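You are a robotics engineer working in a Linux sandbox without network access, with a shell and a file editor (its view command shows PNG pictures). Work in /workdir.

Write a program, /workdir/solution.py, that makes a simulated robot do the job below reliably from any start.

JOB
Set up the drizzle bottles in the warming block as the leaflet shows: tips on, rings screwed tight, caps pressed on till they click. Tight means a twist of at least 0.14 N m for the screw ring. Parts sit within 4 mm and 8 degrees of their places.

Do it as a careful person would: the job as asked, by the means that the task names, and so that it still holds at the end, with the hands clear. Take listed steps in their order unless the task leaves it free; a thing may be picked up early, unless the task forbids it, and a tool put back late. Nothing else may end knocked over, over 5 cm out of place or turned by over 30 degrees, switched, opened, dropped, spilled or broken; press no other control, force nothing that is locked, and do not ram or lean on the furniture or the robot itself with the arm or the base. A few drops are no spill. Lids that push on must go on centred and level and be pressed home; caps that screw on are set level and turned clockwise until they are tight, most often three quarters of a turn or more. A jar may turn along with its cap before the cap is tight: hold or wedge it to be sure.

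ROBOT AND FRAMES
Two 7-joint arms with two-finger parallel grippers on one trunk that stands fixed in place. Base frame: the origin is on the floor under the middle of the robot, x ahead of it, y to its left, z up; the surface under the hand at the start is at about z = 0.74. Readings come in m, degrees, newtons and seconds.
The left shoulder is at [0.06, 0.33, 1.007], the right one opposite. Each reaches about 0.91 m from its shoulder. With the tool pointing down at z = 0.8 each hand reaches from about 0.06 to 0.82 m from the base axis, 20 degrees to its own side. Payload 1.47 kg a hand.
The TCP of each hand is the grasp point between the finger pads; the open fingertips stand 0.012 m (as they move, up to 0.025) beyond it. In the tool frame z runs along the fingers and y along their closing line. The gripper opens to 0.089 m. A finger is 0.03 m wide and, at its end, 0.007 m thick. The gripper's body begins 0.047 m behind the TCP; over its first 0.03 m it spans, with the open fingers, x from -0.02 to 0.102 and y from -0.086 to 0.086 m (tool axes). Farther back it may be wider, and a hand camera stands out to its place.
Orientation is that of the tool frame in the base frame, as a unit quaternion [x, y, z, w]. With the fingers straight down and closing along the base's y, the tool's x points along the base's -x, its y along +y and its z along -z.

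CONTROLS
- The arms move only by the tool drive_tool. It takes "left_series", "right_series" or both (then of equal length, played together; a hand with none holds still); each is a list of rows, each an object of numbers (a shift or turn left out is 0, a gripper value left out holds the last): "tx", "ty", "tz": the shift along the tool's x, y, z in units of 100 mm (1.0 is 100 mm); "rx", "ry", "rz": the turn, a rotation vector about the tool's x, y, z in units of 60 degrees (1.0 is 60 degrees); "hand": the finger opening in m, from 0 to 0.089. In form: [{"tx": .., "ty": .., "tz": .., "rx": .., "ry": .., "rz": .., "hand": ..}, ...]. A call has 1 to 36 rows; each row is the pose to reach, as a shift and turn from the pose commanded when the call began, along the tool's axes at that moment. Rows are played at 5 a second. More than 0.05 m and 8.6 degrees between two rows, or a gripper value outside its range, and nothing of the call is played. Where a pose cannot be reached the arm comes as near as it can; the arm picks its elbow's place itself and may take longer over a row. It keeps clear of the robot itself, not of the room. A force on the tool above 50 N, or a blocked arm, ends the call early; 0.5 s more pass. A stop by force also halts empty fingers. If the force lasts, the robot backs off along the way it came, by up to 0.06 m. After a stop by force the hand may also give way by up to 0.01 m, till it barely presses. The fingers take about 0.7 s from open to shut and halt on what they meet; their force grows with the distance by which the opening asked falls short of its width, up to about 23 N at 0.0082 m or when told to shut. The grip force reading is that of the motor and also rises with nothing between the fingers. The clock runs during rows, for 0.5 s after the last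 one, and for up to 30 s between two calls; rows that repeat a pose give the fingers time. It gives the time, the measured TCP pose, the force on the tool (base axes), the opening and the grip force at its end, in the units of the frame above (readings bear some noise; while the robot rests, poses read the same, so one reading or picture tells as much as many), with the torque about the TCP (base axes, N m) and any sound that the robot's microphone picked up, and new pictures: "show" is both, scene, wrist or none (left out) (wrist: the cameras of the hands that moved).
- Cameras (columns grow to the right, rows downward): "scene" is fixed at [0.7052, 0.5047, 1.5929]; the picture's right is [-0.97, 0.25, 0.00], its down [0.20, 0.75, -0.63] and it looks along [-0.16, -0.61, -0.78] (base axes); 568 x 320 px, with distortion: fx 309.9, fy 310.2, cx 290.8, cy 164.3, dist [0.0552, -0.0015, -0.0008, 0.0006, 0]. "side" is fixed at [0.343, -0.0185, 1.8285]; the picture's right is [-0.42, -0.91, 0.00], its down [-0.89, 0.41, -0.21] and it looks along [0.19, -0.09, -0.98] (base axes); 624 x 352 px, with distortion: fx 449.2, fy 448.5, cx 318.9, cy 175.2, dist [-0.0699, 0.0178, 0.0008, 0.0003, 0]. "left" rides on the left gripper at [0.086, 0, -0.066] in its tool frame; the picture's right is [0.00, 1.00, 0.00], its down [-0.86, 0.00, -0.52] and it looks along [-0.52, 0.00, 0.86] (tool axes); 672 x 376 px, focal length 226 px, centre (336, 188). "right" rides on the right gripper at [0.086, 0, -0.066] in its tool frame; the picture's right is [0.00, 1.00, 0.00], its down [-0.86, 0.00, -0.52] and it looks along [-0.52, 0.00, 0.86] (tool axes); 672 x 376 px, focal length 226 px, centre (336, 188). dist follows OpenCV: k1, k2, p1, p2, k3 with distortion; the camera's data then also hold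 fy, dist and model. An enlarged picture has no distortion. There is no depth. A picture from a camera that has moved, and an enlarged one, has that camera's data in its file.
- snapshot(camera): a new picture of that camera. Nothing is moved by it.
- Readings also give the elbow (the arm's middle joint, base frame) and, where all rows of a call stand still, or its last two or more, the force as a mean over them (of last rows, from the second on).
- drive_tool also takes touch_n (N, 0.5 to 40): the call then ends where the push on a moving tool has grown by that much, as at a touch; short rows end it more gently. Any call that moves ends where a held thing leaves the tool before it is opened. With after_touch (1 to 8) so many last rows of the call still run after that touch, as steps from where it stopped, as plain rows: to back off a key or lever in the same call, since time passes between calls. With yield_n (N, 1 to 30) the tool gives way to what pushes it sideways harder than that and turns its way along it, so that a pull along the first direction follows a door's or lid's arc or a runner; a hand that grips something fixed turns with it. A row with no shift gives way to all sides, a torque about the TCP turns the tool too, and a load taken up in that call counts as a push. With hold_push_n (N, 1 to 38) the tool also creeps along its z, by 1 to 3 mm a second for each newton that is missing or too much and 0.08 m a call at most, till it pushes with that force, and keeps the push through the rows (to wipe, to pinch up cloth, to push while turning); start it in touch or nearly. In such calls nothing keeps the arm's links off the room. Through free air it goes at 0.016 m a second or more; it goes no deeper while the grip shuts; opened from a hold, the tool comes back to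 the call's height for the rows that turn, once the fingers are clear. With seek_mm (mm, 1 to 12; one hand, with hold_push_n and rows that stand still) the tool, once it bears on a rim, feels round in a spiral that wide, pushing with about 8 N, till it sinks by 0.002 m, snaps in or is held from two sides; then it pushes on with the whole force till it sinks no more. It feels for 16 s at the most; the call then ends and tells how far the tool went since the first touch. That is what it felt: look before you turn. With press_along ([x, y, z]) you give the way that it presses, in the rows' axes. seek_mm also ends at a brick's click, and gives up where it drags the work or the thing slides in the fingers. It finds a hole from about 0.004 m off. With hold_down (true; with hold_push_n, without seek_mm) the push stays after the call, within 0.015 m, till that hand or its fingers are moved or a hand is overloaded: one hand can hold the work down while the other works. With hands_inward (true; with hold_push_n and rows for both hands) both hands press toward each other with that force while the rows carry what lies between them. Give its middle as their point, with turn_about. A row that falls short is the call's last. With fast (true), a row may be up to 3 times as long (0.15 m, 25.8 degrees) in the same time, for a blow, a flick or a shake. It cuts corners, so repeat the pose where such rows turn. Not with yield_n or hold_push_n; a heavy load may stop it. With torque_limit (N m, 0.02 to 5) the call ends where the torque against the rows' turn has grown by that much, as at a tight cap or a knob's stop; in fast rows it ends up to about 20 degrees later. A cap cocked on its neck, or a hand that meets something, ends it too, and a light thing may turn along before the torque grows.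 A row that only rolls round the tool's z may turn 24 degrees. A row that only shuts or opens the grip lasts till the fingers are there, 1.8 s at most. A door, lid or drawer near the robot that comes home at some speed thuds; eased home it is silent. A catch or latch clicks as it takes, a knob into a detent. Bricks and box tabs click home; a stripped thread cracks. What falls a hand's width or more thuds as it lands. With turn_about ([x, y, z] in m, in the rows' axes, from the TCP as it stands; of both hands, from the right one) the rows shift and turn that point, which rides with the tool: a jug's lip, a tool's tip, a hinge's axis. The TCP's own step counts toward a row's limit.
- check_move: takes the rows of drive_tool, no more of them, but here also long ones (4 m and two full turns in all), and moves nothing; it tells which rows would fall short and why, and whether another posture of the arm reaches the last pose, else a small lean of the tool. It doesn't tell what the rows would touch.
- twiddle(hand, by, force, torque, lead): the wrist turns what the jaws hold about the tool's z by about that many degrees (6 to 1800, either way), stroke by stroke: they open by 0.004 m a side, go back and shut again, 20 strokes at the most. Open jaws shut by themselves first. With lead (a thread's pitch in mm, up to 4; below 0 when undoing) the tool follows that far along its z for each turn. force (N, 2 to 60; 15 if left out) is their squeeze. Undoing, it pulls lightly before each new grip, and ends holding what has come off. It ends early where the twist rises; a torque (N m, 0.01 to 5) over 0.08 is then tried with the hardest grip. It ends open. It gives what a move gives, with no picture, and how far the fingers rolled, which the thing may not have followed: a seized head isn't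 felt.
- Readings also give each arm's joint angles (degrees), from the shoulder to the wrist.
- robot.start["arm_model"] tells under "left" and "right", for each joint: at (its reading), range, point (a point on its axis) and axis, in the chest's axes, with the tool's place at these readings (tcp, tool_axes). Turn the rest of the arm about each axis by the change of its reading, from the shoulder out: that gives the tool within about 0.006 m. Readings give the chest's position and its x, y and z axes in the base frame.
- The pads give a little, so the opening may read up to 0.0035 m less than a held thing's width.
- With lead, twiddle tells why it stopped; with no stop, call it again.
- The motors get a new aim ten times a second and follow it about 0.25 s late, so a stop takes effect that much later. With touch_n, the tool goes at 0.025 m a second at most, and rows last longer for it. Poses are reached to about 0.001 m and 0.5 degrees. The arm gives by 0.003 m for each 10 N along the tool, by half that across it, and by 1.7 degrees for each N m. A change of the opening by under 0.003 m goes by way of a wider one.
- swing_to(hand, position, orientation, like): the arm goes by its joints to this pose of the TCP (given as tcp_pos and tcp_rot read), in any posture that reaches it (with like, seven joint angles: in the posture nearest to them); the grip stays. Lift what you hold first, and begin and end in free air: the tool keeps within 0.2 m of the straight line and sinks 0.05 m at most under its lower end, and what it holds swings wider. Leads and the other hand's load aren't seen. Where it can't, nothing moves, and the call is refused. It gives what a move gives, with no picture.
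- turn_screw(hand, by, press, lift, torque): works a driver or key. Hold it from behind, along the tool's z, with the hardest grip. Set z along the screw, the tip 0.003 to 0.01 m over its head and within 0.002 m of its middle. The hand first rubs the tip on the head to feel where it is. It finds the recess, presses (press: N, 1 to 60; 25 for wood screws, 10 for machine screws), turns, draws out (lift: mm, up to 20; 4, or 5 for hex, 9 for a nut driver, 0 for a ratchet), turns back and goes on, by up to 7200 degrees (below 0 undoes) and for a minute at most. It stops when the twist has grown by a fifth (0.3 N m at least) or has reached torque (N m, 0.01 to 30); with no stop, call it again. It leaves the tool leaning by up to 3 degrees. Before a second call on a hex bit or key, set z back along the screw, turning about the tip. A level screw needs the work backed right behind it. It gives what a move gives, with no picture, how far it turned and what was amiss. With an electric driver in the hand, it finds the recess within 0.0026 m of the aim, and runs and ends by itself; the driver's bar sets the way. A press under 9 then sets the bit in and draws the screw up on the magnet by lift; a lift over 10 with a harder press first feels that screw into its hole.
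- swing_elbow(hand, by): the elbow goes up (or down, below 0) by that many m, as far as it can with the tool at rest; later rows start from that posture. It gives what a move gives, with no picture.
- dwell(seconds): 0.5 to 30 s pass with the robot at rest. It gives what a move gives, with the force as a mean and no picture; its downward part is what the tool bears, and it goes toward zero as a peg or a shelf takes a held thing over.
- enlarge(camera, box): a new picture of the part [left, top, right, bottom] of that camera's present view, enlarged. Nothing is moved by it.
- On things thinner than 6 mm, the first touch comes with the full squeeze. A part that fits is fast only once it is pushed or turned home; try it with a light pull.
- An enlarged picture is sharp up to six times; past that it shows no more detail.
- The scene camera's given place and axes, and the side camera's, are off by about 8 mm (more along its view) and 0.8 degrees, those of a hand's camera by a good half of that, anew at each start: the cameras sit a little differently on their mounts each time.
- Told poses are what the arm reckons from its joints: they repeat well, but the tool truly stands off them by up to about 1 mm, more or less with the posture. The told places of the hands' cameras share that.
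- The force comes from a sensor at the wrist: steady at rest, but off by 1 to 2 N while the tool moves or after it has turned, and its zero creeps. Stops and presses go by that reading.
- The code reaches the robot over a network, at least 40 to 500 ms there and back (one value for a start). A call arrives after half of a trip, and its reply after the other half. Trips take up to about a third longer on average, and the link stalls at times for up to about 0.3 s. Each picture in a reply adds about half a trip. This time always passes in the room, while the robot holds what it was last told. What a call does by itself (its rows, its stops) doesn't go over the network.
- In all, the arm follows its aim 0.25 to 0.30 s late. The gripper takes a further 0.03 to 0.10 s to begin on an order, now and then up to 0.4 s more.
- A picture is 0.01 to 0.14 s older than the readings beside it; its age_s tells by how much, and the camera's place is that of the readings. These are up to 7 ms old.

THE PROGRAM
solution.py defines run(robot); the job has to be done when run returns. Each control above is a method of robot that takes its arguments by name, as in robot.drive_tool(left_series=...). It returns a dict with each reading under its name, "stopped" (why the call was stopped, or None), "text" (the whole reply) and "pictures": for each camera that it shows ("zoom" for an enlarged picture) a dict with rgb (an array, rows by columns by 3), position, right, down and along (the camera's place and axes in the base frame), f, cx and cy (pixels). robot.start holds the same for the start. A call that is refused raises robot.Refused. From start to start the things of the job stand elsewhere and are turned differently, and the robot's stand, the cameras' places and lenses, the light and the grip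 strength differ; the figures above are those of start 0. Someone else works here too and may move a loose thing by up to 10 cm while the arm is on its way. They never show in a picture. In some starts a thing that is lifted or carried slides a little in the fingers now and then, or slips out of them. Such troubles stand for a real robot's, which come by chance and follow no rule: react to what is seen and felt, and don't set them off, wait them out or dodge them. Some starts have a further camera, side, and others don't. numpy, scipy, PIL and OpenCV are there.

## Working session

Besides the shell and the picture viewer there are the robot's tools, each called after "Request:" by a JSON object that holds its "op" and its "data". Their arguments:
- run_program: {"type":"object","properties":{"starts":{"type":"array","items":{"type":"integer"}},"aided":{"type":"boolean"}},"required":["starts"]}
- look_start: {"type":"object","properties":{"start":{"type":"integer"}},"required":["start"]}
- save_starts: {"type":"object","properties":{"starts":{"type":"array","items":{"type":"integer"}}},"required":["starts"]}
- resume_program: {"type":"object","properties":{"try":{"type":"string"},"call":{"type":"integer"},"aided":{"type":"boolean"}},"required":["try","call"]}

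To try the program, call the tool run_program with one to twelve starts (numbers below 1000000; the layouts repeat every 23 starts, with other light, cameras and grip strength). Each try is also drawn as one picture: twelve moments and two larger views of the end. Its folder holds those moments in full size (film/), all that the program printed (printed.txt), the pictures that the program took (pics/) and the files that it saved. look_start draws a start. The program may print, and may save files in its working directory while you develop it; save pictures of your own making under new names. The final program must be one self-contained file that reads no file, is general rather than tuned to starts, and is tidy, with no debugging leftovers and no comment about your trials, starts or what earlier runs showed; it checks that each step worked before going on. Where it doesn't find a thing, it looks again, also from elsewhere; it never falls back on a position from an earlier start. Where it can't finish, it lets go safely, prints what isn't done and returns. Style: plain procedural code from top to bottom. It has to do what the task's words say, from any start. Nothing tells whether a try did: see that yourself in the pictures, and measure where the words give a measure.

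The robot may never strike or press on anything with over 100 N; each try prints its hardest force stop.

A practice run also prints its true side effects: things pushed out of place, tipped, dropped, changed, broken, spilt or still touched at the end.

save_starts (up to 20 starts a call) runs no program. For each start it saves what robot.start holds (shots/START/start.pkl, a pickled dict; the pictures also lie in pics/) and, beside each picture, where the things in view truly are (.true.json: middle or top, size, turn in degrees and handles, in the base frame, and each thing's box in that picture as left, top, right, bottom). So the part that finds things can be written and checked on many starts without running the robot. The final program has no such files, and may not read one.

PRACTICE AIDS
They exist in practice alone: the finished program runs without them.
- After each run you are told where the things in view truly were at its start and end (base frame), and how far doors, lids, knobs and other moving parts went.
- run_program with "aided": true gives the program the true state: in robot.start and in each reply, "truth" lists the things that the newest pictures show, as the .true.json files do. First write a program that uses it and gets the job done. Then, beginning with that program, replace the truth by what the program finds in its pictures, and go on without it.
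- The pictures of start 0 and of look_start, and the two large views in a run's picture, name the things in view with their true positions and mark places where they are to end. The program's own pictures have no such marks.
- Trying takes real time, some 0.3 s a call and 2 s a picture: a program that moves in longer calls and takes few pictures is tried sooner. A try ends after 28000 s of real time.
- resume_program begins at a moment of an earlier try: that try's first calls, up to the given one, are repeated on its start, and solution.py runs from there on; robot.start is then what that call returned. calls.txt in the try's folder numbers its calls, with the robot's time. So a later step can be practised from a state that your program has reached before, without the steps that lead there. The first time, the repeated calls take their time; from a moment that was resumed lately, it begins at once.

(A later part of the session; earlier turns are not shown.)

```bash
cd /workdir/dev; cat src/p22_block.py src/p25_find.py
```

```text
# ---------------------------------------------------------------------------------------------
# The block, its labels, and the hand cameras' true places on their mounts
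# ---------------------------------------------------------------------------------------------
def block_at(block, x):
    """The block's pose after shifts along x, y, z and a turn about z."""
    return block @ nudge(x @ np.eye(6)[[0, 1, 2, 5]])


def fit_block(views, block, spread, boxes=()):
    """The block's pose fitted to the views, or None if it isn't near the given one."""
    x, share = fit_edges(views, block_outline, lambda x, view: inverse(camera_of(view)) @ block_at(block, x),
                         spread, [0.004, 0.003, 0.002, 0.001, 0.0005], boxes)
    return block_at(block, x) if share > 0.35 else None


def spot_block(view, boxes=()):
    """The pose of the block's top from the edges of its face and wells, or None."""
    top, cell, found = TABLE_Z + BOARD_SIZE[2] + BLOCK_SIZE[2], 0.002, []
    grid = np.stack(np.meshgrid(np.arange(-0.4, 0.4, cell), np.arange(-0.4, 0.4, cell), [0.0], indexing="ij"), -1)
    points, tangents = block_outline(None, None)
    middle = np.ceil(BLOCK_SIZE[:2] / 2 / cell).astype(int)
    stencils = np.zeros((2, *(2 * middle + 1)), np.float32)
    stencils[(slice(None), *(np.round(points[:, :2] / cell).astype(int) + middle).T)] = np.cross(UP, tangents).T[:2]
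    for yaw in range(-45, 46, 3):
        plane = frame(turn(UP, yaw), [0.6, 0.03, top])
        uv = project(view, place(plane, grid.reshape(-1, 3))).reshape(len(grid), -1, 2)
        shade = cv2.GaussianBlur(np.log(sample(view["colour"], uv).mean(2) + 10), (0, 0), 1.0)
        slopes = np.tanh(np.array(np.gradient(shade)) / 0.06) * in_picture(view, uv, 8)
        worth = sum(cv2.filter2D(slope, -1, stencil) for slope, stencil in zip(slopes, stencils)) / len(points)
        found.append((worth.max(), plane @ frame(at=grid[np.unravel_index(worth.argmax(), worth.shape)][0])))
    worth, pose = max(found, key=lambda entry: entry[0])
    if worth < 0.45:
        return None
    x, _ = fit_edges([view], block_outline, lambda x, view: inverse(camera_of(view)) @ block_at(pose, x),
                     [0.01, 0.01, 0.01, 4.0], [0.004, 0.003, 0.002, 0.001], boxes)
    return shifted(block_at(pose, x), -x[2] * UP)


def calibrate(hand, views, block):
    """Fits the camera's place on its mount and the block's pose to views of the block. Returns that pose or None."""
    x, share = fit_edges(views, block_outline,
                         lambda x, view: inverse(view["told"] @ nudge(x[..., :6])) @ block_at(block, x[..., 6:]),
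                         [0.005, 0.005, 0.008, 0.6, 0.6, 0.6, 0.01, 0.01, 0.001, 2.0],
                         [0.01, 0.008, 0.006, 0.004, 0.002, 0.001, 0.0005, 0.0005])
    if share < 0.5:
        return None
    world["mount"][hand] = nudge(x[:6])
    return block_at(block, x[6:])


def colours_at(views, points, normals, boxes):
    """The colours of surface points wherever a view faces them."""
    colours = []
    for view in views:
        uv = project(view, points)
        facing = dot(unit(camera_of(view)[:3, 3] - points), normals) > 0.2
        colours += list(sample(view["colour"], uv[None])[0][facing & in_picture(view, uv)
                                                            & ~hidden_in(view, points, boxes)] + 1.0)
    return np.reshape(colours, (-1, 3))


def pinkness(colour):
    return np.log(np.sqrt(colour[..., 0] * colour[..., 2]) / colour[..., 1])


def read_labels(views, boxes):
    """The colour that the label under each well names, from right to left, or None if they don't show."""
    patch = np.array([[-BLOCK_SIZE[0] / 2 - 0.001, y, z] for y in (-0.012, 0, 0.012) for z in (-0.017, -0.022)])
    seen = [colours_at(views, place(world["block"], patch + [0, k * WELL_PITCH, 0]), -world["block"][:3, 0], boxes)
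            for k in (-1, 0, 1)]
    if min(len(colours) for colours in seen) < 3:
        return None
    colours = np.array([np.median(colours, 0) for colours in seen])
    dark = colours.sum(1).argmin()
    pink = np.argmax(np.where(np.arange(3) == dark, -np.inf, pinkness(colours)))
    return ["dark" if k == dark else "pink" if k == pink else "white" for k in range(3)]


# ---------------------------------------------------------------------------------------------
# Finding the loose parts
# ---------------------------------------------------------------------------------------------
LEAST_SHARE = {"bottle": 0.3, "tip": 0.22, "ring": 0.33, "cap": 0.28}


def resting_turns(kind):
    """The ways a part may stand, lie or lean, as rotations."""
    tilts = {"bottle": {0: range(0, 90, 15), 90: range(0, 360, 8)},
             "tip": {0: [0], 107: range(0, 360, 18)},
             "ring": {0: [0], 180: [0], 22: range(0, 360, 45), 40: range(0, 360, 40), 90: range(0, 360, 20)},
             "cap": {0: [0], 180: [0], 90: range(0, 360, 24)}}[kind]
    turns = [turn(UP, yaw) @ turn([0, 1, 0], tilt) for tilt in tilts for yaw in tilts[tilt]]
    on_edge = [turn(UP, yaw) @ turn([0, 1, 0], 90) @ turn(UP, 45) for yaw in range(0, 360, 12)]
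    return np.array(turns + on_edge * (kind == "bottle"))


def lowest(kind, pose):
    """The height of a part's lowest point."""
    upward = pose[..., 2, :3]
    if kind == "bottle":
        return pose[..., 2, 3] + upward[..., 2] * BODY_HEIGHT / 2 - np.abs(upward) @ BODY_CORE - BODY_ROUNDING
    radius, height = np.array(PROFILE[kind]).T
    return pose[..., 2, 3] + np.min(upward[..., 2:] * height - length(upward[..., :2])[..., None] * radius, -1)


def centre_of(part):
    return place(part["pose"], [UP * HEIGHT[part["kind"]] / 2])[0]


def anchor_of(kind):
    """The point of a part by which it is spotted."""
    return UP * (0.105 if kind == "bottle" else HEIGHT[kind] / 2)


def inside(box, points, margin=0.0):
    """Which points lie over or under a box."""
    return (np.abs(place(inverse(box[0]), points)[..., :2]) < np.asarray(box[1])[:2] + margin).all(-1)


def floors_near(spot, reach):
    """The heights of the surfaces within reach of a spot."""
    board = world["board"], BOARD_SIZE / 2
    there = [not inside(board, [spot], -reach)[0], inside(board, [spot], reach)[0], inside(block_box(), [spot])[0]]
    return np.array([TABLE_Z, TABLE_Z + BOARD_SIZE[2], TABLE_Z + BOARD_SIZE[2] + BLOCK_SIZE[2]])[there]


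def edge_maps(view):
    """Coarse maps of how near an edge lies, for eight directions, and the size of their cells in pixels."""
    if "maps" not in view:
        camera = camera_of(view)
        cell = max(1, round(0.0011 * view["f"] * -camera[2, 2] / (camera[2, 3] - TABLE_Z)))
        maps = []
        for angle in np.arange(8) * np.pi / 8:
            strength = edge_strength(view["tensor"], np.array([np.cos(angle), np.sin(angle)], np.float32))
            strength = cv2.dilate(strength / (2 + strength), np.ones((cell, cell), np.uint8))
            maps.append(cv2.GaussianBlur(strength[cell // 2::cell, cell // 2::cell], (0, 0), 0.9))
        view["maps"] = (np.array(maps) * 255 + 0.5).astype(np.uint8), cell
    return view["maps"]


def busy_spots(views, height, middle, half, boxes, most):
    """Places at a height where all views show edges that run several ways."""
    grid = np.stack(np.meshgrid(*(np.arange(m - h, m + h, 0.004) for m, h in zip(middle, half)), [height],
                                indexing="ij"), -1)[:, :, 0]
    total, count = np.zeros(grid.shape[:2]), np.zeros(grid.shape[:2])
    for view in views:
        if "busy" not in view:
            energy = view["tensor"][..., :1] + view["tensor"][..., 2:]
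            mean = cv2.GaussianBlur(view["tensor"] * energy / (2 + energy ** 2), (0, 0), 5.0 * edge_maps(view)[1])
            view["busy"] = (mean[..., 0] + mean[..., 2]) / 2 - np.hypot((mean[..., 0] - mean[..., 2]) / 2, mean[..., 1])
        uv = project(view, grid)
        shown = in_picture(view, uv, 6) & ~hidden_in(view, grid.reshape(-1, 3), boxes).reshape(total.shape)
        total += shown * np.log(np.maximum(sample(view["busy"], uv), 0) + 0.004)
        count += shown
    busy = np.exp(total / np.maximum(count, 1)) * (count > 0)
    peaks = (busy == cv2.dilate(busy, np.ones((5, 5), np.uint8))) & (busy > 0.03)
    return list(grid[peaks][np.argsort(-busy[peaks])[:most]])


def views_on(views, spot, boxes):
    """The three views that look most steeply down on a spot."""
    good = [view for view in views
            if in_picture(view, project(view, [spot]), 8)[0] and not hidden_in(view, spot[None], boxes)[0]]
    return sorted(good, key=lambda view: unit(spot - camera_of(view)[:3, 3])[2])[:3]


def fit_stack(views, layers, pose, pivot, spread, widths, boxes, floor=None):
    """Fits the pose of the lowest of some stacked parts; spread is for shifts, and for turns about the pivot height.

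    With floor, the part rests at that height."""
    kind, middle = next(iter(layers)), frame(at=UP * pivot)

    def pose_at(x):
        moved = shifted(pose @ middle @ nudge(x * [0, 0, 0, 1, 1, 1]) @ inverse(middle), x[..., :3])
        return moved if floor is None else shifted(moved, (floor + x[..., 2] - lowest(kind, moved))[..., None] * UP)

    spread = np.array(spread) * ([1] * 5 + [1 if kind == "bottle" else 0.01])
    x, share = fit_edges(views, outline_of(layers), lambda x, view: inverse(camera_of(view)) @ pose_at(x),
                         spread, widths, boxes)
    return dict(kind=kind, pose=pose_at(x), share=share, floor=floor)


def fit_part(views, kind, pose, spread, widths, boxes, floor=None):
    return fit_stack(views, {kind: 0.0}, pose, HEIGHT[kind] / 2, spread, widths, boxes, floor)


def best_of(fits):
    return max(fits, key=lambda part: part["share"], default=None)


def scan(views, kind, spot, reach, boxes):
    """Tries every resting pose of a kind of part around spot (for a bottle: its neck) and fits the best ones."""
    steps = np.arange(-reach, reach + 0.001, 0.002)
    grid = np.array(list(itertools.product(spot[0] + steps, spot[1] + steps, floors_near(spot, reach + 0.02))))
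    anchor, outline, ranked = anchor_of(kind), outline_of({kind: 0.0}), []
    for rot in resting_turns(kind):
        rise = (rot @ anchor)[2] - lowest(kind, frame(rot))
        if np.abs(grid[:, 2] + rise - spot[2]).min() > 0.045:
            continue
        anchors = grid + UP * rise
        total, count = np.zeros(len(grid)), 0
        for view in views:
            to_camera = inverse(camera_of(view)) @ frame(rot, anchors.mean(0) - rot @ anchor)
            _, uv, normal, _ = visible_edges(view, outline, to_camera, boxes, 1.6)
            maps, cell = edge_maps(view)
            shift = project(view, anchors) - project(view, [anchors.mean(0)])
            u, v = np.moveaxis(((uv[:, None] + shift + 0.5) / cell).astype(int), -1, 0)
            bins = np.round(np.arctan2(normal[:, 1], normal[:, 0]) * 8 / np.pi).astype(int) % 8
            total += maps[bins[:, None], v.clip(0, maps.shape[1] - 1), u.clip(0, maps.shape[2] - 1)].sum(0) / 255
            count += len(uv)
        best = total.argmax()
        ranked.append((total[best] / (count + 10), frame(rot, anchors[best] - rot @ anchor), grid[best, 2]))
    ranked.sort(key=lambda entry: -entry[0])
    return [fit_part(views, kind, pose, [0.004, 0.004, 0.002, 8, 8, 8], [0.002, 0.0015, 0.001, 0.0005, 0.0003], boxes, floor)
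            for worth, pose, floor in ranked[:4] if worth > 0.17]


def polish(views, fits, boxes):
    """The best of some fits after each has been shaken out of near misses and tried end for end."""
    dice, kind, better = np.random.default_rng(0), fits[0]["kind"], []
    flips = [frame()] + [frame(turn([0, 1, 0], 180), UP * HEIGHT[kind])] * (180 in REST_TILTS[kind])
    for part, flip in itertools.product(fits, flips):
        for _ in range(4):
            shaken = part["pose"] @ flip @ nudge(dice.normal(size=6) * [0.0007, 0.0007, 0.0007, 3, 3, 1])
            better.append(fit_part(views, kind, shaken, [0.003, 0.003, 0.002, 6, 6, 6],
                                   [0.0007, 0.0005, 0.0003, 0.0002], boxes, part["floor"]))
    return best_of(fits + better)


def tilt_of(pose):
    return angle_between(pose[:3, 2], UP)


def squared_up(part, within=10):
    """A part's pose with its y level and, if it nearly stands or lies flat, doing so exactly."""
    kind, pose = part["kind"], part["pose"]
    tilt = tilt_of(pose)
    tilt = next((rest for rest in REST_TILTS[kind] if abs(rest - tilt) < within), tilt)
    ahead = pose[:3, 0] if tilt in (0, 180) else pose[:3, 2]
    rot = turn(UP, np.degrees(np.arctan2(ahead[1], ahead[0]))) @ turn([0, 1, 0], tilt)
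    return frame(rot, centre_of(part) - rot[:, 2] * HEIGHT[kind] / 2)


def wall_colours(views, pose, radius, heights, out, boxes):
    """The colours along a line up a part's wall on the side that faces out."""
    return colours_at(views, place(pose, radius * out + np.outer(heights, UP)), pose[:3, :3] @ out, boxes)


def bottle_tints(views, pose, boxes):
    """The colour of a bottle's filling against that of its neck, for each view and each side or edge facing it."""
    tints = []
    for view, angle in itertools.product(views, range(0, 360, 45)):
        out, (radius, facing) = turn(UP, angle)[:, 0], (0.0285, 0.45) if angle % 90 else (0.022, 0.3)
        if unit(camera_of(view)[:3, 3] - place(pose, [UP * BODY_HEIGHT / 2])[0]) @ pose[:3, :3] @ out > facing:
            body = wall_colours([view], pose, radius, (0.015, 0.03, 0.045, 0.06, 0.072), out, boxes)
            neck = wall_colours([view], pose, 0.0128, (0.098, 0.103, 0.108), out, boxes)
            if min(len(body), len(neck)) > 1:
                tints.append(np.median(body, 0) / np.median(neck, 0))
    return tints


def filling_of(bottle):
    """The name of a bottle's colour, or None if its sides haven't been seen."""
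    if not bottle["tints"]:
        return None
    tints = np.array(bottle["tints"])
    light, pink = np.median(tints[:, 0]), np.percentile(pinkness(tints), 60)
    return "pink" if pink > 0.125 and light > 0.38 else "dark" if light < 0.48 else "white"


def colour_suits(views, kind, pose, boxes):
    """Whether a supposed cap is red and a supposed ring white."""
    if kind not in ("ring", "cap"):
        return True
    sides, radius = turn(UP, np.arange(0, 360, 90))[..., 0], RADIUS[kind]
    rim = sides * radius * (0.87 if kind == "ring" else 0.7)
    colours = np.vstack([wall_colours(views, pose, radius, [HEIGHT[kind] / 2], out, boxes) for out in sides]
                        + [colours_at(views, place(pose, rim + UP * z), way * pose[:3, 2], boxes)
                           for z, way in ((0.0, -1), (HEIGHT[kind], 1))])
    if len(colours) < 2:
        return False
    if kind == "cap":
        red, green, blue = np.log(colours).T
        return np.percentile(red - green - 0.5 * np.abs(green - blue), 70) > 0.55
    light = np.percentile(colours, 75, axis=0)
    return light.min() > 80 and light.min() > 0.68 * light.max()


def measured(views, fit, boxes):
    """What a fit tells of a loose part, or None if it doesn't show one."""
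    kind, pose = fit["kind"], squared_up(fit)
    if fit["share"] < LEAST_SHARE[kind] or collides(fit, [block_box()]) or not colour_suits(views, kind, pose, boxes):
        return None
    return dict(fit, pose=pose, tints=bottle_tints(views, fit["pose"], boxes) if kind == "bottle" else [])


def collides(part, boxes):
    """Whether a part would have to overlap some boxes."""
    return clearance(part["pose"], part_balls(part["kind"]) * [1, 1, 1, 0.45], boxes) < 0


def boxes_of(parts):
    return [block_box()] + [box for part in parts for box in part_boxes(part)]


def doubt(part):
    """How much to distrust a find because closer looks found nothing of its kind there."""
    return 0.15 * sum(kind == part["kind"] and length(at - centre_of(part)) < 0.015 for kind, at in world["mirages"])


def find_parts(views, known):
    """The parts that the views show on the table or on the block, apart from the known ones."""
    far, found = world["board"][0, 3] + BOARD_SIZE[0] / 2 + 0.02, []
    table = [(far + 0.26) / 2, world["board"][1, 3]], [(far - 0.26) / 2, 0.6]
    for kind in ("bottle", "ring", "cap", "tip"):
        missing, boxes, fits = 3 - sum(part["kind"] == kind for part in known), boxes_of(known + found), []
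        if not missing:
            continue
        spots = busy_spots(views, TABLE_Z + 0.022, *table, boxes, 45)
        if kind == "bottle":
            spots += busy_spots(views, TABLE_Z + 0.12, *table, boxes, 45)
        else:
            spots += busy_spots(views, TABLE_Z + 0.078, world["block"][:2, 3], BLOCK_SIZE[:2] / 2, boxes, 4 * len(known[:3]))
        for spot in spots:
            best = views_on(views, spot, boxes)
            fits += [best_of(scan(best, kind, spot, 0.012, boxes))] if best else []
        for part in sorted(filter(None, fits), key=lambda part: doubt(part) - part["share"]):
            if missing and part["share"] > LEAST_SHARE[kind] and not collides(part, boxes_of(known + found)):
                if tilt_of(part["pose"]) > 8 and kind == "ring":
                    part = polish(views_on(views, centre_of(part), boxes), [part], boxes)
                part = measured(views, part, boxes)
                if part:
                    found.append(dict(part, well=None, tries=0))
                    missing -= 1
    return found
```

```bash
cd /workdir/dev; cat src/p30_motion.py src/p40_plan.py
```

```text
# ---------------------------------------------------------------------------------------------
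# Keeping clear of things
# ---------------------------------------------------------------------------------------------
def fingertip(opening):
    """How far the fingertips stand beyond the TCP."""
    return np.interp(opening, [0.0, 0.02, 0.036, 0.05, 0.07, WIDE_OPEN], [0.025, 0.0253, 0.0246, 0.023, 0.0187, 0.012])


def finger_balls(opening):
    """The fingers as balls (x, y, z, radius) in the tool frame; the first eight are their ends."""
    end, pad = fingertip(opening), opening / 2
    rows = [(0.002, 0.002, (-0.0135, -0.0045, 0.0045, 0.0135))]
    rows += [(back, 0.0038, (-0.012, -0.004, 0.004, 0.012)) for back in (0.0038, 0.011)]
    rows += [(back, 0.007, (-0.009, 0.0, 0.009)) for back in (0.018, 0.028, 0.038, 0.048)]
    return np.array([(x, side * (pad + radius), end - back, radius)
                     for back, radius, across in rows for x in across for side in (-1, 1)])


def body_balls(opening, margin=0.004):
    """The gripper behind its fingers as balls (x, y, z, radius) in the tool frame, with a margin."""
    end, pad = fingertip(opening), opening / 2
    balls = []
    for side in (-1, 1):
        balls += [(0, side * (pad + out), end - back, 0.012 + margin)
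                  for out, back in ((0.018, 0.055), (0.030, 0.064), (0.042, 0.068))]
        balls += [(0, side * 0.026, z, 0.028 + margin) for z in (-0.074, -0.10, -0.13)]
        balls += [(x, side * y, -0.056, 0.01 + margin) for x in (-0.016, 0.016) for y in (0.012, 0.038)]
        balls += [(-0.044, side * 0.009, z, 0.015 + margin) for z in (-0.093, -0.11)]
    balls += [(0.092, 0, -0.076, 0.023 + margin), (0.055, 0, -0.108, 0.012 + margin)]
    balls += [(0, 0, z, radius + margin) for z, radius in ((-0.16, 0.04), (-0.2, 0.046), (-0.245, 0.052))]
    return np.array(balls)


def part_balls(kind):
    """A part as balls in its own frame."""
    radius = RADIUS[kind]
    if kind == "bottle":
        return np.array([(0, 0, z, r) for z, r in ((0.022, radius), (0.06, radius), (0.106, 0.014))])
    return np.array([(0, 0, HEIGHT[kind] / 2, max(radius, HEIGHT[kind] / 2))])


def part_boxes(part):
    """A part as boxes (pose, half sizes)."""
    kind, radius = part["kind"], RADIUS[part["kind"]]
    layers = {"bottle": [(radius, 0.0, 0.088), (0.013, 0.088, 0.120)],
              "tip": [(0.0115, 0.0, 0.02), (0.007, 0.02, 0.04)]}.get(kind, [(radius * 0.93, 0.0, HEIGHT[kind])])
    return [(part["pose"] @ frame(at=[0, 0, (low + high) / 2]), [r, r, (high - low) / 2]) for r, low, high in layers]


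def block_box():
    return world["block"] @ frame(at=[0, 0, -BLOCK_SIZE[2] / 2]), BLOCK_SIZE / 2


def floor_boxes():
    return [(frame(at=[0.8, 0, TABLE_Z - 0.1]), [1.0, 1.5, 0.1]), (world["board"], BOARD_SIZE / 2)]


def thing_boxes(without=()):
    """The block and the parts as boxes."""
    return boxes_of([part for part in world["parts"] if not any(part is other for other in without)])


def obstacles(without=()):
    """All there is to keep clear of, with zones for the leaflet, the side wall and an unsurveyed table."""
    boxes = [(frame(at=[0.5, wall_y() - 0.2, 1.0]), [1.0, 0.2, 1.0])]
    if not world["surveyed"]:
        boxes.append((frame(at=[0.8, 0, TABLE_Z]), [1.0, 1.5, 0.14]))
    if "board" in world:
        boxes.append((world["board"] @ frame(turn([0, 1, 0], 18), [0.335, 0, 0.11]), [0.075, 0.45, 0.17]))
        boxes += floor_boxes() + thing_boxes(without)
    return boxes


def rest_pose(hand):
    """Where a hand waits: the left one off to its side, the right one short of the wall."""
    heading, x, y = {"left": (55.0, 0.25, 0.60), "right": (0.0, 0.28, -0.38)}[hand]
    return frame(tool_axes(heading, 0.0), [x, y, TABLE_Z + 0.36])


@functools.cache
def robot_boxes(hand):
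    """Both arms' feet, and the other arm where it waits while this hand works."""
    other = next(other for other in HANDS if other != hand)
    tool, middles = forward(other, postures(other, rest_pose(other)[None])[0][0])
    feet = [(frame(at=world["arms"][each]["point"][0] - 0.12 * UP), [half, half, half + 0.1])
            for each, half in ((hand, 0.06), (other, 0.11))]
    return feet + [(tool @ frame(at=[0, 0, -0.14]), [0.11, 0.11, 0.18])] + [
        (frame(at=middle), [ball[-1] + 0.025] * 3) for middle, ball in zip(middles, ARM_SHAPE)]


def least_gap(points, radii, boxes):
    """For each set of balls, the least gap between them and the boxes."""
    least = np.full(points.shape[:-2], np.inf)
    for pose, half in boxes:
        beyond = np.abs((points - pose[:3, 3]) @ pose[:3, :3]) - half
        gap = length(np.maximum(beyond, 0)) + np.minimum(beyond.max(-1), 0) - radii
        least = np.minimum(least, gap.min(-1))
    return least


def clearance(poses, balls, boxes):
    return least_gap(place(poses, balls[:, :3]), balls[:, 3], boxes)


def arm_clearance(hand, joints, boxes):
    return least_gap(forward(hand, joints)[1], np.array(ARM_SHAPE)[:, -1], boxes)


# ---------------------------------------------------------------------------------------------
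# Moving
# ---------------------------------------------------------------------------------------------
def note(reply):
    world["reading"] = reply
    return reply


def tool_pose(hand):
    reading = world["reading"]
    return frame(Rotation.from_quat(reading[hand + "_tcp_rot"]).as_matrix(), reading[hand + "_tcp_pos"])


def opening_of(hand):
    return world["reading"][hand + "_opening"]


def joints_of(hand):
    return np.array(world["reading"][hand + "_joint angles"], float)


def drive(robot, hand, rows, **options):
    return note(robot.drive_tool(**{hand + "_series": rows}, **options))


def glide(robot, hand, target, step=0.015, **options):
    """Moves the tool straight to target."""
    change = inverse(tool_pose(hand)) @ target
    twist = Rotation.from_matrix(change[:3, :3]).as_rotvec(degrees=True)
    count = min(35, 1 + int(max(length(change[:3, 3]) / step, length(twist) / 5.0)))
    whole = np.r_[change[:3, 3] * 10, twist / 60]
    rows = [dict(zip(("tx", "ty", "tz", "rx", "ry", "rz"), (whole * (k + 1) / count).tolist())) for k in range(count)]
    return drive(robot, hand, rows, **options)


def move(robot, hand, target):
    """Moves the tool straight to target through what should be free air."""
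    stopped = glide(robot, hand, target)["stopped"]
    if stopped and length(target[:3, 3] - tool_pose(hand)[:3, 3]) > 0.003:
        raise RuntimeError(f"the {hand} arm stopped on its way: {stopped}")


def set_opening(robot, hand, opening):
    drive(robot, hand, [{"hand": float(min(opening, WIDE_OPEN))}] * 2)


def swing(robot, hand, joints, pose):
    """Moves the tool to pose by the joints or, if the robot won't, in a straight line. Returns whether it got there."""
    try:
        reply = note(robot.swing_to(hand=hand, position=pose[:3, 3].tolist(), like=joints.tolist(),
                                    orientation=Rotation.from_matrix(pose[:3, :3]).as_quat().tolist()))
    except robot.Refused:
        reply = glide(robot, hand, pose)
    if reply["stopped"]:
        raise RuntimeError(f"the {hand} arm stopped on its way: {reply['stopped']}")
    return alike(pose, tool_pose(hand), 0.02)


def carried_balls(hand):
    """The gripper and what it holds."""
    balls = [finger_balls(opening_of(hand)), body_balls(opening_of(hand))]
    held = world["held"].get(hand)
    if held is not None:
        load = part_balls(held["kind"])
        balls.append(np.c_[place(held["grip"], load[:, :3]), load[:, 3]])
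    return np.vstack(balls)


def raised(hand, pose, near, height):
    """Joint angles for the tool at a height over pose, drawn toward the shoulder as far as the reach demands."""
    inward = unit((world["arms"][hand]["point"][0] - pose[:3, 3]) * [1, 1, 0])
    rise = max(0.0, TABLE_Z + height - pose[2, 3])
    pulls = np.array([0.0, 0.04, 0.08, 0.13, 0.2])
    joints, cost = postures(hand, shifted(pose, rise * UP + pulls[:, None] * inward), near)
    return [joints[np.argmin(cost + 5 * pulls)]] if np.isfinite(cost.min()) else []


def ways_between(hand, start, target, joints):
    """Lists of postures to pass through on the way to target, the shortest and lowest first."""
    yield []
    middle = list(postures(hand, frame(tool_axes(0.0, 0.0), [0.42, SIDE[hand] * 0.2, TABLE_Z + 0.36])[None])[0])
    for height in (0.25, 0.33, 0.42):
        first, last = raised(hand, tool_pose(hand), start, height), raised(hand, target, joints, height)
        yield from (first, last, first + last)
    yield first + middle + last


def way_faults(hand, stops):
    """How deep a way by the joints runs into things, and how much it lacks of a good distance from them."""
    path = np.vstack([a + np.linspace(0, 1, 30)[:, None] * (b - a) for a, b in zip(stops, stops[1:])])
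    (poses, middles), balls, things = forward(hand, path), carried_balls(hand), obstacles()
    points = np.concatenate([place(poses, balls[:, :3]), middles], 1)
    radii = np.r_[balls[:, 3], np.array(ARM_SHAPE)[:, -1]]
    gaps = np.array([least_gap(points, radii, [box]) for box in things + robot_boxes(hand)])
    gaps[len(things):] += 0.02
    wanted = np.min([np.minimum(gaps[:, [end]], 0.012) + 0.2 * length(poses[:, :3, 3] - poses[end, :3, 3])
                     for end in (0, -1)], 0)
    depth = np.max(np.minimum(gaps[:, [0, -1]].min(1), 0) - gaps.min(1))
    return max(0.0, depth - 0.002), max(0.0, np.max(np.minimum(wanted, 0.04) - gaps) - 0.003)


def clear_way(hand, target, near):
    """The postures along a way to target that is clear of the known things, or None."""
    (joints,), (cost,) = postures(hand, target[None], near)
    start, best, least = joints_of(hand), None, np.inf
    for vias in ways_between(hand, start, target, joints) if np.isfinite(cost) else []:
        depth, lack = way_faults(hand, [start] + vias + [joints])
        if depth == 0 and lack < least:
            best, least = [start] + vias + [joints], lack
        if least == 0:
            break
    return best


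def travel(robot, hand, target, near=None):
    """Takes the tool through free air to target, by the joints."""
    stops, legs = clear_way(hand, target, near) or [], []
    for a, b in zip(stops, stops[1:]):
        count = 1 + int(np.max(np.abs(b - a) / [45, 45, 45, 45, 90, 60, 200]))
        legs += [a + (b - a) * (k + 1) / count for k in range(count)]
    for k, leg in enumerate(legs):
        if not swing(robot, hand, leg, target if k == len(legs) - 1 else forward(hand, leg)[0]):
            break
    if not alike(target, tool_pose(hand), 0.02):
        world["failed"].append((hand, target))
        raise RuntimeError(f"the {hand} arm didn't get to a pose")


def rest(robot, hands=HANDS):
    """Takes these hands out of the way."""
    for hand in hands:
        if not alike(tool_pose(hand), rest_pose(hand), 0.02):
            travel(robot, hand, rest_pose(hand))


def make_room(robot, hand):
    rest(robot, [other for other in HANDS if other != hand])


# ---------------------------------------------------------------------------------------------
# Choosing a hand and a grip that suit both where a part lies and where it is to go
# ---------------------------------------------------------------------------------------------
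APPROACH = 0.085
FAIR_COST = 9.0
# The opening for gripping a part across its axis, and for pinching it any way round.
OPEN_FOR = {"bottle": 0.062, "tip": 0.037, "ring": 0.048, "cap": 0.026}
PINCH_OPEN = {"bottle": 0.08, "tip": 0.058, "ring": 0.054, "cap": 0.034}
# The stretch of each part's axis to grip, and how much of it makes a firm hold.
GRIP_ZONE = {"bottle": (0.046, 0.080, 0.020), "tip": (0.003, 0.015, 0.008),
             "ring": (0.002, 0.019, 0.010), "cap": (0.002, 0.016, 0.009)}
# What the fingers must leave free of a part and of its seat: (half width, from, to) along its axis.
KEEP_FREE = {"bottle": [(0.04, 0.03, 0.046)], "tip": [(0.0075, -0.016, 0.0015), (0.022, -0.035, -0.022)],
             "ring": [(0.022, -0.03, -0.006)], "cap": [(0.006, -0.025, -0.004), (0.018, -0.04, -0.025)]}
# How far above its seat a part leaves the seat in view, and how far above it it may first touch something.
HOVER = {"bottle": 0.08, "tip": 0.045, "ring": 0.075, "cap": 0.04}
ENTRY = {"bottle": WELL_DEPTH, "tip": 0.007, "ring": 0.016, "cap": 0.008}


@functools.cache
def grips_for(kind, seating):
    """For each lean of the tool against a part's axis, the tool's poses in the part's frame that hold it, with costs.

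    For seating, the fingers must also leave room for what the part goes on."""
    low, high, firm = GRIP_ZONE[kind]
    end, grips = fingertip(WIDTH[kind]), []
    across, depth = (a.ravel() for a in np.meshgrid(np.arange(-16, 17) * 0.0015, np.arange(-0.004, 0.024, 0.001)))
    axis = np.linspace(low, high, 16)[:, None] * UP
    free = np.array([[x, 0, z] for half, a, b in KEEP_FREE[kind]
                     for x in np.linspace(-half, half, 9) for z in np.linspace(a, b, 4)])
    free = free if seating else free[free[:, 2] > 0]
    for lean in [*range(-170, 101, 10), 107, *range(120, 181, 10)]:
        rot = tool_axes(0.0, lean)
        tools = frame(rot, UP * (low + high) / 2 - np.c_[across, 0 * across, end - depth] @ rot.T)
        on_axis, on_free = place(inverse(tools), axis), place(inverse(tools), free)
        within = np.minimum(0.0145 - np.abs(on_axis[..., 0]), np.minimum(end - on_axis[..., 2], on_axis[..., 2] + 0.008))
        hold = np.clip(within / 0.005, 0, 1).mean(1) * (high - low) / firm
        overlap = np.minimum(0.0155 - np.abs(on_free[..., 0]), end - on_free[..., 2]).max(1, initial=-1.0)
        good = ((hold > 0.55) & (overlap < -0.0022)
                & (clearance(tools, body_balls(WIDTH[kind]), part_boxes(dict(kind=kind, pose=frame()))) > 0))
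        cost = 6 * (1 - np.minimum(hold, 1)) + 40 * np.abs(across) + abs(lean) / 40 + 1.5 * (kind == "ring" and lean != 0)
        if good.any():
            grips.append((tools[good], cost[good]))
    return grips


def fingertip_gap(poses, kind, opening, boxes):
    return clearance(poses, np.vstack([finger_balls(WIDTH[kind])[:8], finger_balls(opening)[:8]]), boxes)


def crowding(poses, kind, opening, without):
    """The cost of how near the open gripper comes to things when it goes in to poses (inf: too near)."""
    way = np.stack([backed_off(poses, back) for back in (0.0, 0.02, 0.05, APPROACH)])
    fingers = np.vstack([finger_balls(WIDTH[kind]), finger_balls(opening)])
    gap = np.minimum(clearance(way, fingers, thing_boxes(without)),
                     clearance(way, body_balls(opening), obstacles(without)) / 2).min(0)
    grounded = clearance(way, fingers, floor_boxes()).min(0) < 0.0012
    return np.where((gap < 0.0015) | grounded, np.inf, 5 * np.clip(1 - gap / 0.012, 0, 1) ** 2)


def reaching(hand, poses, cost, ends):
    """Adds to the cost of tool poses how awkward they and the poses ends(poses) are for the arm. Also gives joints.

    Poses like those that have failed before cost more."""
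    joints = np.zeros((len(poses), 7))
    cost = cost + 3.0 * sum(alike(poses, failed, 0.1) for by, failed in world["failed"] if by == hand)
    for end in [None] + ends:
        open_ = np.flatnonzero(np.isfinite(cost))
        if not len(open_):
            break
        if end is None:
            joints[open_], awkward = postures(hand, poses[open_])
            gap = arm_clearance(hand, joints[open_], obstacles() + robot_boxes(hand))
            cost[open_] += awkward + np.where(gap < 0.004, np.inf, 3 * np.clip(1 - gap / 0.03, 0, 1))
        else:
            there, awkward = postures(hand, end(poses[open_]), joints[open_])
            gap = np.minimum(arm_clearance(hand, there, robot_boxes(hand)),
                             clearance(end(poses[open_]), body_balls(WIDE_OPEN), robot_boxes(hand)))
            cost[open_] += 0.3 * awkward + np.where(gap < 0, np.inf, 2 * np.clip(1 - gap / 0.06, 0, 1))
    return joints, cost


def best_picks(part, frames, tools, costs, opening):
    """For each hand the best way to take a part with the tool at one of tools in one of frames."""
    poses = frames[:, None] @ tools
    gap = fingertip_gap(poses, part["kind"], opening, floor_boxes())
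    cost = np.where(gap > 0.0018, costs + np.clip((0.005 - gap) / 0.003, 0, 1), np.inf)
    best = cost.argmin(1)
    poses, cost = poses[np.arange(len(best)), best], cost.min(1)
    cost += crowding(poses, part["kind"], opening, [part]) + angle_between(poses[:, :3, 2], -UP) / 40
    for hand in HANDS:
        joints, total = reaching(hand, poses, cost, [lambda p: backed_off(p, APPROACH), lambda p: shifted(p, 0.05 * UP)])
        total -= 1.5 * alike(poses, tool_pose(hand), 0.22)
        k = total.argmin()
        if np.isfinite(total[k]):
            yield dict(part=part, hand=hand, pick=poses[k], pick_joints=joints[k], tool=tools[best[k]],
                       opening=opening, cost=total[k])


def pick_options(part, lay_at=None):
    """Ways to take a part up, the best first. With lay_at it must be possible to lay it down so tilted."""
    kind, options = part["kind"], []
    spun = part["pose"] @ frame(turn(UP, np.arange(0, 360, 90 if kind == "bottle" else 15)))
    for tools, costs in grips_for(kind, lay_at is None):
        if lay_at is not None:
            laid = resting_poses(kind, lay_at, [[0.0, 0.0, TABLE_Z]], [0.0])[:, None] @ tools
            costs = np.where(fingertip_gap(laid, kind, OPEN_FOR[kind], floor_boxes()[:1]).max(0) > 0.002, costs, np.inf)
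        downward = (spun @ tools[0])[:, 2, 2] < -0.33
        if downward.any():
            options += best_picks(part, spun[downward], tools, costs, OPEN_FOR[kind])
    return sorted(options, key=lambda option: option["cost"])


def pinch_options(part):
    """Ways to pinch a part wherever the fingers meet it, the best first; such a hold only serves to move it."""
    kind, opening, options = part["kind"], PINCH_OPEN[part["kind"]], []
    across, depth = (a.ravel() for a in np.meshgrid([-0.011, -0.007, 0.0, 0.007, 0.011], [0.002, 0.005, 0.01]))
    tools = frame(at=np.c_[across, 0 * across, depth - fingertip(WIDTH[kind])])
    gripper, circle = np.vstack([finger_balls(opening), body_balls(opening)]), np.arange(0, 360, 30)
    for lean in (0, 15, 30, 45):
        rots = tool_axes(circle, lean)[:, None] @ turn(UP, circle)
        frames = frame(rots.reshape(-1, 3, 3), centre_of(part))
        costs = np.where(clearance(frames[:, None] @ tools, gripper, part_boxes(part)) > 0.002,
                         5 - 200 * np.minimum(depth, 0.0145 - np.abs(across)), np.inf)
        options += best_picks(part, frames, tools, costs, opening)
    return sorted((dict(option, tool=inverse(part["pose"]) @ option["pick"]) for option in options),
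                  key=lambda option: option["cost"])


def place_option(hand, kind, tool, targets, rise, without):
    """The best of some poses for a part that is held with the tool at tool in its frame."""
    poses = targets @ tool
    cost = np.where(poses[:, 2, 2] < 0.35, 0.0, np.inf)
    cost[np.isfinite(cost)] = crowding(poses[np.isfinite(cost)], kind, OPEN_FOR[kind], without)
    joints, cost = reaching(hand, poses, cost, [lambda p: shifted(p, rise * UP), lambda p: backed_off(p, rise)])
    k = cost.argmin()
    return dict(target=targets[k], put=poses[k], put_joints=joints[k], cost=cost[k])


def best_plan(picks, places):
    """The cheapest pair of a way to pick and one of places(pick), or None."""
    best = None
    for pick in picks:
        if best is not None and pick["cost"] > best["cost"]:
            break
        for put in places(pick):
            if pick["cost"] + put["cost"] < (np.inf if best is None else best["cost"]):
                best = {**pick, **put, "cost": pick["cost"] + put["cost"]}
    return best


def stack_in(well):
    """The parts at a well, from the bottle up."""
    return [part for kind in SEAT for part in world["parts"] if part["well"] == well and part["kind"] == kind]


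def well_floor(well):
    return world["block"] @ frame(at=[0, (well - 1) * WELL_PITCH, -WELL_DEPTH])


def seat_pose(kind, well):
    """Where a part is to be let go in a well or on the bottle there."""
    if kind == "bottle":
        return well_floor(well)
    foot = place(stack_in(well)[0]["pose"], [UP * (THREAD_START if kind == "ring" else SEAT[kind])])[0]
    return frame(world["block"][:3, :3], foot)


def seat_option(hand, part, tool, well, rise=None):
    kind = part["kind"]
    targets = seat_pose(kind, well) @ frame(turn(UP, np.arange(0, 360, 90 if kind == "bottle" else 15)))
    return dict(place_option(hand, kind, tool, targets, rise or HOVER[kind], [part] + stack_in(well)), well=well)


def resting_poses(kind, tilt, spots, yaws):
    """Poses of a part so tilted with its middle over spots and its lowest point just over them, either side up."""
    rots = np.array([turn(UP, yaw) @ turn([0, 1, 0], tilt) @ turn(UP, spin) for yaw in yaws for spin in (0, 180)])
    poses = frame(rots, -rots[:, :, 2] * HEIGHT[kind] / 2)
    poses = shifted(poses, (0.001 - lowest(kind, poses))[:, None] * UP)
    return shifted(poses, np.array(spots)[:, None]).reshape(-1, 4, 4)


def free_spots(part):
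    """Some flat, roomy places on the board or the table within easy reach."""
    board, room = (world["board"], BOARD_SIZE / 2), HEIGHT[part["kind"]] / 2 + 0.02
    spots = np.array(list(itertools.product(np.arange(0.38, 0.72, 0.02), np.arange(-0.36, 0.37, 0.02), [TABLE_Z])))
    on_board = inside(board, spots, -room)
    spots = (spots + on_board[:, None] * BOARD_SIZE[2] * UP)[on_board | ~inside(board, spots, room)]
    gap = clearance(frame(at=spots + 0.01 * UP), np.zeros((1, 4)), thing_boxes([part])) - room
    cost = length(spots[:, :2] - [0.52, 0.0]) - 4 * np.minimum(gap, 0.08)
    cost[(gap < 0) | inside(block_box(), spots, 0.08)] = np.inf
    chosen = []
    for _ in range(5):
        chosen.append(spots[cost.argmin()])
        cost[length(spots - chosen[-1]) < 0.08] += 1.0
    return chosen


def lay_option(hand, part, tool, tilt):
    targets = resting_poses(part["kind"], tilt, free_spots(part), np.arange(0, 360 if tilt else 180, 30))
    return dict(place_option(hand, part["kind"], tool, targets, 0.04, [part]), well=None)


def plan_seating(part, wells):
    """A plan that takes a part straight to one of these wells, or None."""
    return best_plan(pick_options(part), lambda pick: [seat_option(pick["hand"], part, pick["tool"], well) for well in wells])


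def plan_laying(picks, tilt):
    """A plan that takes a part in one of these ways and lays it down so tilted, or None."""
    return best_plan(picks[:12], lambda pick: [lay_option(pick["hand"], pick["part"], pick["tool"], tilt)])


def first_fair(plans):
    """The first of these plans whose cost is fair, else the cheapest, or None."""
    best = None
    for plan in filter(None, plans):
        best = plan if best is None or plan["cost"] < best["cost"] else best
        if best["cost"] < FAIR_COST:
            break
    return best


def relay_plans(part):
    """Plans that lay a part down again where and how it is easier to take, the most useful first."""
    tilt = tilt_of(part["pose"])
    same = min(REST_TILTS[part["kind"]], key=lambda rest: abs(rest - tilt))
    for lay_at in (105, 125) if tilt > 135 else sorted({0, same}):
        yield plan_laying(pick_options(part, lay_at), lay_at)
    yield plan_laying(pinch_options(part), same)


def gets_boxed_in(part):
    """Whether a part stands so near the block that it would be hard to take with the bottles set up."""
    if not inside(block_box(), [centre_of(part)], 0.1)[0]:
        return False
    parts = world["parts"]
    world["parts"] = [dict(kind=kind, pose=shifted(well_floor(well), SEAT[kind] * UP)) for kind in SEAT for well in WELLS]
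    options = pick_options(part)
    world["parts"] = parts
    return not options or options[0]["cost"] > FAIR_COST - 2
```

```bash
cd /workdir/dev; cat src/p45_look.py
```

```text
# ---------------------------------------------------------------------------------------------
# Looking
# ---------------------------------------------------------------------------------------------
def look(robot, hand, point, radius):
    """A view of what lies within radius of a point, enlarged."""
    tool, focal, size = tool_pose(hand), *world["lens"][hand]
    seen = place(inverse(tool @ CAMERA_ON_TOOL @ world["mount"][hand]), [point])[0]
    half = size / 2 * np.clip(focal * radius / seen[2] / (size[1] / 2), 1 / 6, 1)
    middle = np.clip(size / 2 + focal * seen[:2] / seen[2], half, size - half)
    reply = robot.enlarge(camera=hand, box=[round(edge) for edge in np.r_[middle - half, middle + half]])
    return make_view(reply["pictures"]["zoom"], hand, tool, opening_of(hand))


def held_boxes(hand, tool):
    part = world["held"].get(hand)
    return [] if part is None else part_boxes(dict(part, pose=tool @ part["grip"]))


def within_reach(hand, pose, pivot):
    """The pose, tilted about pivot toward the shoulder as far as it takes to reach it with ease, or None."""
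    tilts = np.arange(0.0, 50.0, 5.0)
    across = unit(np.cross(pivot - world["arms"][hand]["point"][0], UP))
    poses = frame(turn(across, tilts), pivot) @ shifted(pose, -pivot)
    cost = postures(hand, poses)[1] + tilts / 5
    cost[clearance(poses, carried_balls(hand), obstacles() + robot_boxes(hand)) < 0.01] = np.inf
    return poses[cost.argmin()] if np.isfinite(cost.min()) else None


def look_from(robot, hand, point, heading, lean, distance, radius):
    """Takes the camera to that distance from a point and looks at it. Returns the view in a list, if there is one."""
    rot = tool_axes(heading, lean)
    sight = CAMERA_ON_TOOL[:3, :3] @ unit([0.0, -0.28, 1.0])
    pose = within_reach(hand, frame(rot, point - rot @ (distance * sight + CAMERA_ON_TOOL[:3, 3])), point)
    if pose is None:
        return []
    travel(robot, hand, pose)
    return [look(robot, hand, point, radius)]


def look_twice(robot, hand, point, radius, boxes, probes=None):
    """Two views of a point from the best places beside the tool's present one; boxes are what may hide it.

    With probes, the hand goes farther to get those points in view."""
    start, balls, things = tool_pose(hand), carried_balls(hand), obstacles()
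    shifts = np.array([[0, 0, 0], [0, 35, 0], [0, -35, 0], [0, 20, -15], [0, -20, -15], [35, 0, -5], [-35, 0, -5]]) / 1000
    if probes is None:
        probes = point + 0.25 * radius * np.vstack([np.eye(3), -np.eye(3), [0, 0, 0]])
    else:
        shifts = np.vstack([shifts, 2.5 * shifts[1:], [[0, 0, -0.08], [0.06, 0, -0.06], [-0.06, 0, -0.06]]])
    poses, (focal, size) = start @ frame(at=shifts), world["lens"][hand]
    eyes, seen = (poses @ CAMERA_ON_TOOL)[:, :3, 3], place(inverse(poses @ CAMERA_ON_TOOL), probes)
    missed = (np.abs(seen[..., :2]) * focal > seen[..., 2:] * size / 2).any(-1)
    missed |= [hidden(probes, eye, finger_boxes(pose, opening_of(hand)) + held_boxes(hand, pose) + boxes)
               for pose, eye in zip(poses, eyes)]
    cost = 4 * missed.mean(1) + np.where((postures(hand, poses, joints_of(hand))[1] > 12) & shifts.any(1), np.inf, 0)
    pairs = cost + cost[:, None] - np.minimum(angle_between(eyes - point, (eyes - point)[:, None]), 22) / 15
    least = min(0.008, clearance(start, balls, things) - 0.0005)
    for pair in zip(*np.unravel_index(np.argsort(pairs, None), pairs.shape)):
        stops = shifts[[0, *pair, 0]]
        if clearance(start @ frame(at=np.linspace(stops[:-1], stops[1:], 8)), balls, things).min() >= least:
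            break
    views = []
    for k in pair:
        move(robot, hand, poses[k])
        views.append(dict(look(robot, hand, point, radius), blinds=held_boxes(hand, tool_pose(hand))))
    return views


def forget(part):
    world["parts"] = [other for other in world["parts"] if other is not part]


def set_block(block):
    """Notes the block's pose; what stands in it goes along."""
    for part in world["parts"]:
        if part["well"] is not None:
            part["pose"] = block @ inverse(world["block"]) @ part["pose"]
    world["block"] = block
    world.setdefault("board", block @ frame(at=[BOARD_AHEAD, 0, -BLOCK_SIZE[2] - BOARD_SIZE[2] / 2]))


def block_is_there(view):
    return fit_block([view], world["block"], [0.005, 0.005, 0.001, 1.0], thing_boxes()[1:]) is not None


def find_block(robot, hand):
    """Finds the block and, by it, how the hand's camera sits on its mount. Returns the views taken."""
    for x, y in ((0.6, 0.05), (0.68, 0.15), (0.52, -0.08)):
        views = look_from(robot, hand, np.array([x, SIDE[hand] * y, TABLE_Z]), 0.0, 17.0, 0.44, 0.23)
        if world["block"] is not None and (not views or block_is_there(views[0])):
            block = world["block"]
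        else:
            block = spot_block(views[0]) if views else None
        if block is None:
            continue
        if hand not in world["calibrated"]:
            world["block"] = block
            toward = angle_about(UP, np.eye(3)[0], block[:3, 3] - world["arms"][hand]["point"][0])
            for heading, lean in ((115, 0), (0, 0), (0, 45), (-115, 0)):
                views += look_from(robot, hand, block[:3, 3] + [0, 0.03 * SIDE[hand], 0], toward + heading, lean, 0.26, 0.135)
            block = calibrate(hand, views, block)
        if block is not None:
            world["calibrated"].add(hand)
            set_block(block)
            return views
    raise RuntimeError("the warming block wasn't found")


def survey(robot):
    """Looks the table over from above with both hand cameras and lists the loose parts anew."""
    world.update(surveyed=False, parts=[part for part in world["parts"] if part["well"] is not None])
    views, (ahead, aside) = [], world["dice"].uniform(-0.05, 0.05, 2) * (world["labels"] is not None)
    for hand in HANDS:
        make_room(robot, hand)
        set_opening(robot, hand, WIDE_OPEN)
        views += find_block(robot, hand)
        far, middle = world["block"][0, 3] + 0.09, world["board"][1, 3]
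        for x, y in ((far, 0.06), (far, 0.36), (0.43, 0.36), (0.43, 0.06)):
            point = np.array([x + ahead, middle + SIDE[hand] * (y + aside), TABLE_Z])
            views += look_from(robot, hand, point, 0.0, 17.0, 0.44, 0.23)
    world["parts"] += find_parts(views, world["parts"])
    world["labels"] = world["labels"] or read_labels(views, thing_boxes()[1:])
    world["surveyed"] = world["labels"] is not None


def look_closely(robot, hand, part):
    """Measures a loose part anew from where the hand is poised to take it."""
    kind, boxes = part["kind"], thing_boxes([part])
    views = look_twice(robot, hand, centre_of(part), HEIGHT[kind] / 2 + 0.03, boxes)
    fits = sorted(scan(views, kind, place(part["pose"], [anchor_of(kind)])[0], 0.02, boxes), key=lambda fit: -fit["share"])
    fit = measured(views, polish(views, fits[:2], boxes), boxes) if fits else None
    if fit is None or (length(centre_of(fit) - centre_of(part)) > 0.035 and fit["share"] < 0.42):
        world["mirages"].append((kind, centre_of(part)))
        world["surveyed"] = False
        raise RuntimeError(f"a {kind} isn't where it was seen")
    same = length(centre_of(fit) - centre_of(part)) < 0.01 and angle_between(fit["pose"][:3, 2], part["pose"][:3, 2]) < 30
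    part.update(pose=fit["pose"], tints=fit["tints"] + (part["tints"] if same else []))


def fit_near(views, layers, pose, pivot, spread, boxes):
    """The best of several fits of stacked parts that start from around a pose."""
    starts = np.vstack([np.zeros(3), np.diag(spread[:3]), -np.diag(spread[:3])])
    return best_of([fit_stack(views, layers, shifted(pose, start), pivot, spread,
                              [0.001, 0.0007, 0.0005, 0.0003, 0.0002], boxes) for start in starts])


def other_boxes(well):
    return thing_boxes(stack_in(well))


def tip_shows(views, tip):
    """Whether the cone and nozzle of a tip stand on their bottle."""
    _, share = fit_edges(views, outline_of({"tip": 0.0}, above=0.015),
                         lambda x, view: inverse(camera_of(view)) @ shifted(tip["pose"], x),
                         [0.002, 0.002, 0.002], [0.0015, 0.001, 0.0005, 0.0003, 0.0002], other_boxes(tip["well"]))
    return share > 0.2


def find_well(robot, hand, well):
    """Measures the block from where the hand hovers over a well. Returns whether it is there."""
    mouth, edges = well_floor(well)[:3, 3] + WELL_DEPTH * UP, place(world["block"], block_outline(None, None)[0][::6])
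    views = look_twice(robot, hand, mouth, 0.09, thing_boxes()[1:], edges[length(edges - mouth) < 0.13])
    block = fit_block(views, world["block"], [0.004, 0.004, 0.001, 1.0], thing_boxes()[1:])
    if block is not None:
        set_block(block)
    return block is not None


def find_stack(robot, hand, well):
    """Measures what stands in a well from where the hand hovers over it. Returns whether all of it is there."""
    stack = stack_in(well)
    top = max(HEIGHT["bottle"], SEAT[stack[-1]["kind"]] + HEIGHT[stack[-1]["kind"]] / 2)
    views = look_twice(robot, hand, place(stack[0]["pose"], [top * UP])[0], 0.04, other_boxes(well))
    fit = fit_near(views, {part["kind"]: SEAT[part["kind"]] for part in stack}, stack[0]["pose"], top,
                   [0.002, 0.002, 0.001, 1, 1, 3], other_boxes(well))
    if fit["share"] < 0.2:
        return False
    for part in stack:
        part["pose"] = shifted(fit["pose"], SEAT[part["kind"]] * fit["pose"][:3, 2])
    return len(stack) == 1 or tip_shows(views, stack[1])


def find_grip(robot, hand):
    """Measures how the held part sits in the fingers."""
    part, tool = world["held"][hand], tool_pose(hand)
    kind, part["pose"] = part["kind"], tool @ part["grip"]
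    view = look(robot, hand, centre_of(part), HEIGHT[kind] / 2 + 0.02)
    fit = fit_near([view], {kind: 0.0}, part["pose"], sum(GRIP_ZONE[kind][:2]) / 2, [0.0012, 0.0012, 0.003, 2, 2, 1], [])
    if fit["share"] > 0.2:
        part["grip"] = inverse(tool) @ fit["pose"]


def inspect(robot, hand, part):
    """Measures a seated part from where the hand is. Returns how far it stands over its noted place, or None if it's gone.

    A tip that is gone from under a ring is struck off."""
    kind, boxes, anchor = part["kind"], other_boxes(part["well"]), anchor_of(part["kind"])
    views = look_twice(robot, hand, place(part["pose"], [anchor])[0], 0.04, boxes)
    fit = fit_near(views, {kind: 0.0}, part["pose"], anchor[2], [0.002, 0.002, 0.004, 3, 3, 3], boxes)
    if fit["share"] < 0.2 or (kind == "tip" and not tip_shows(views, dict(part, pose=fit["pose"]))):
        return None
    offset = place(fit["pose"], [anchor])[0] - place(part["pose"], [anchor])[0]
    part["pose"] = shifted(part["pose"], offset * [1, 1, 0])
    for tip in (other for other in stack_in(part["well"]) if kind == "ring" and other["kind"] == "tip"):
        tip["pose"][:2, 3] = part["pose"][:2, 3]
        if not tip_shows(views, tip):
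            forget(tip)
            part["fast"] = world["surveyed"] = False
    return offset[2]
```

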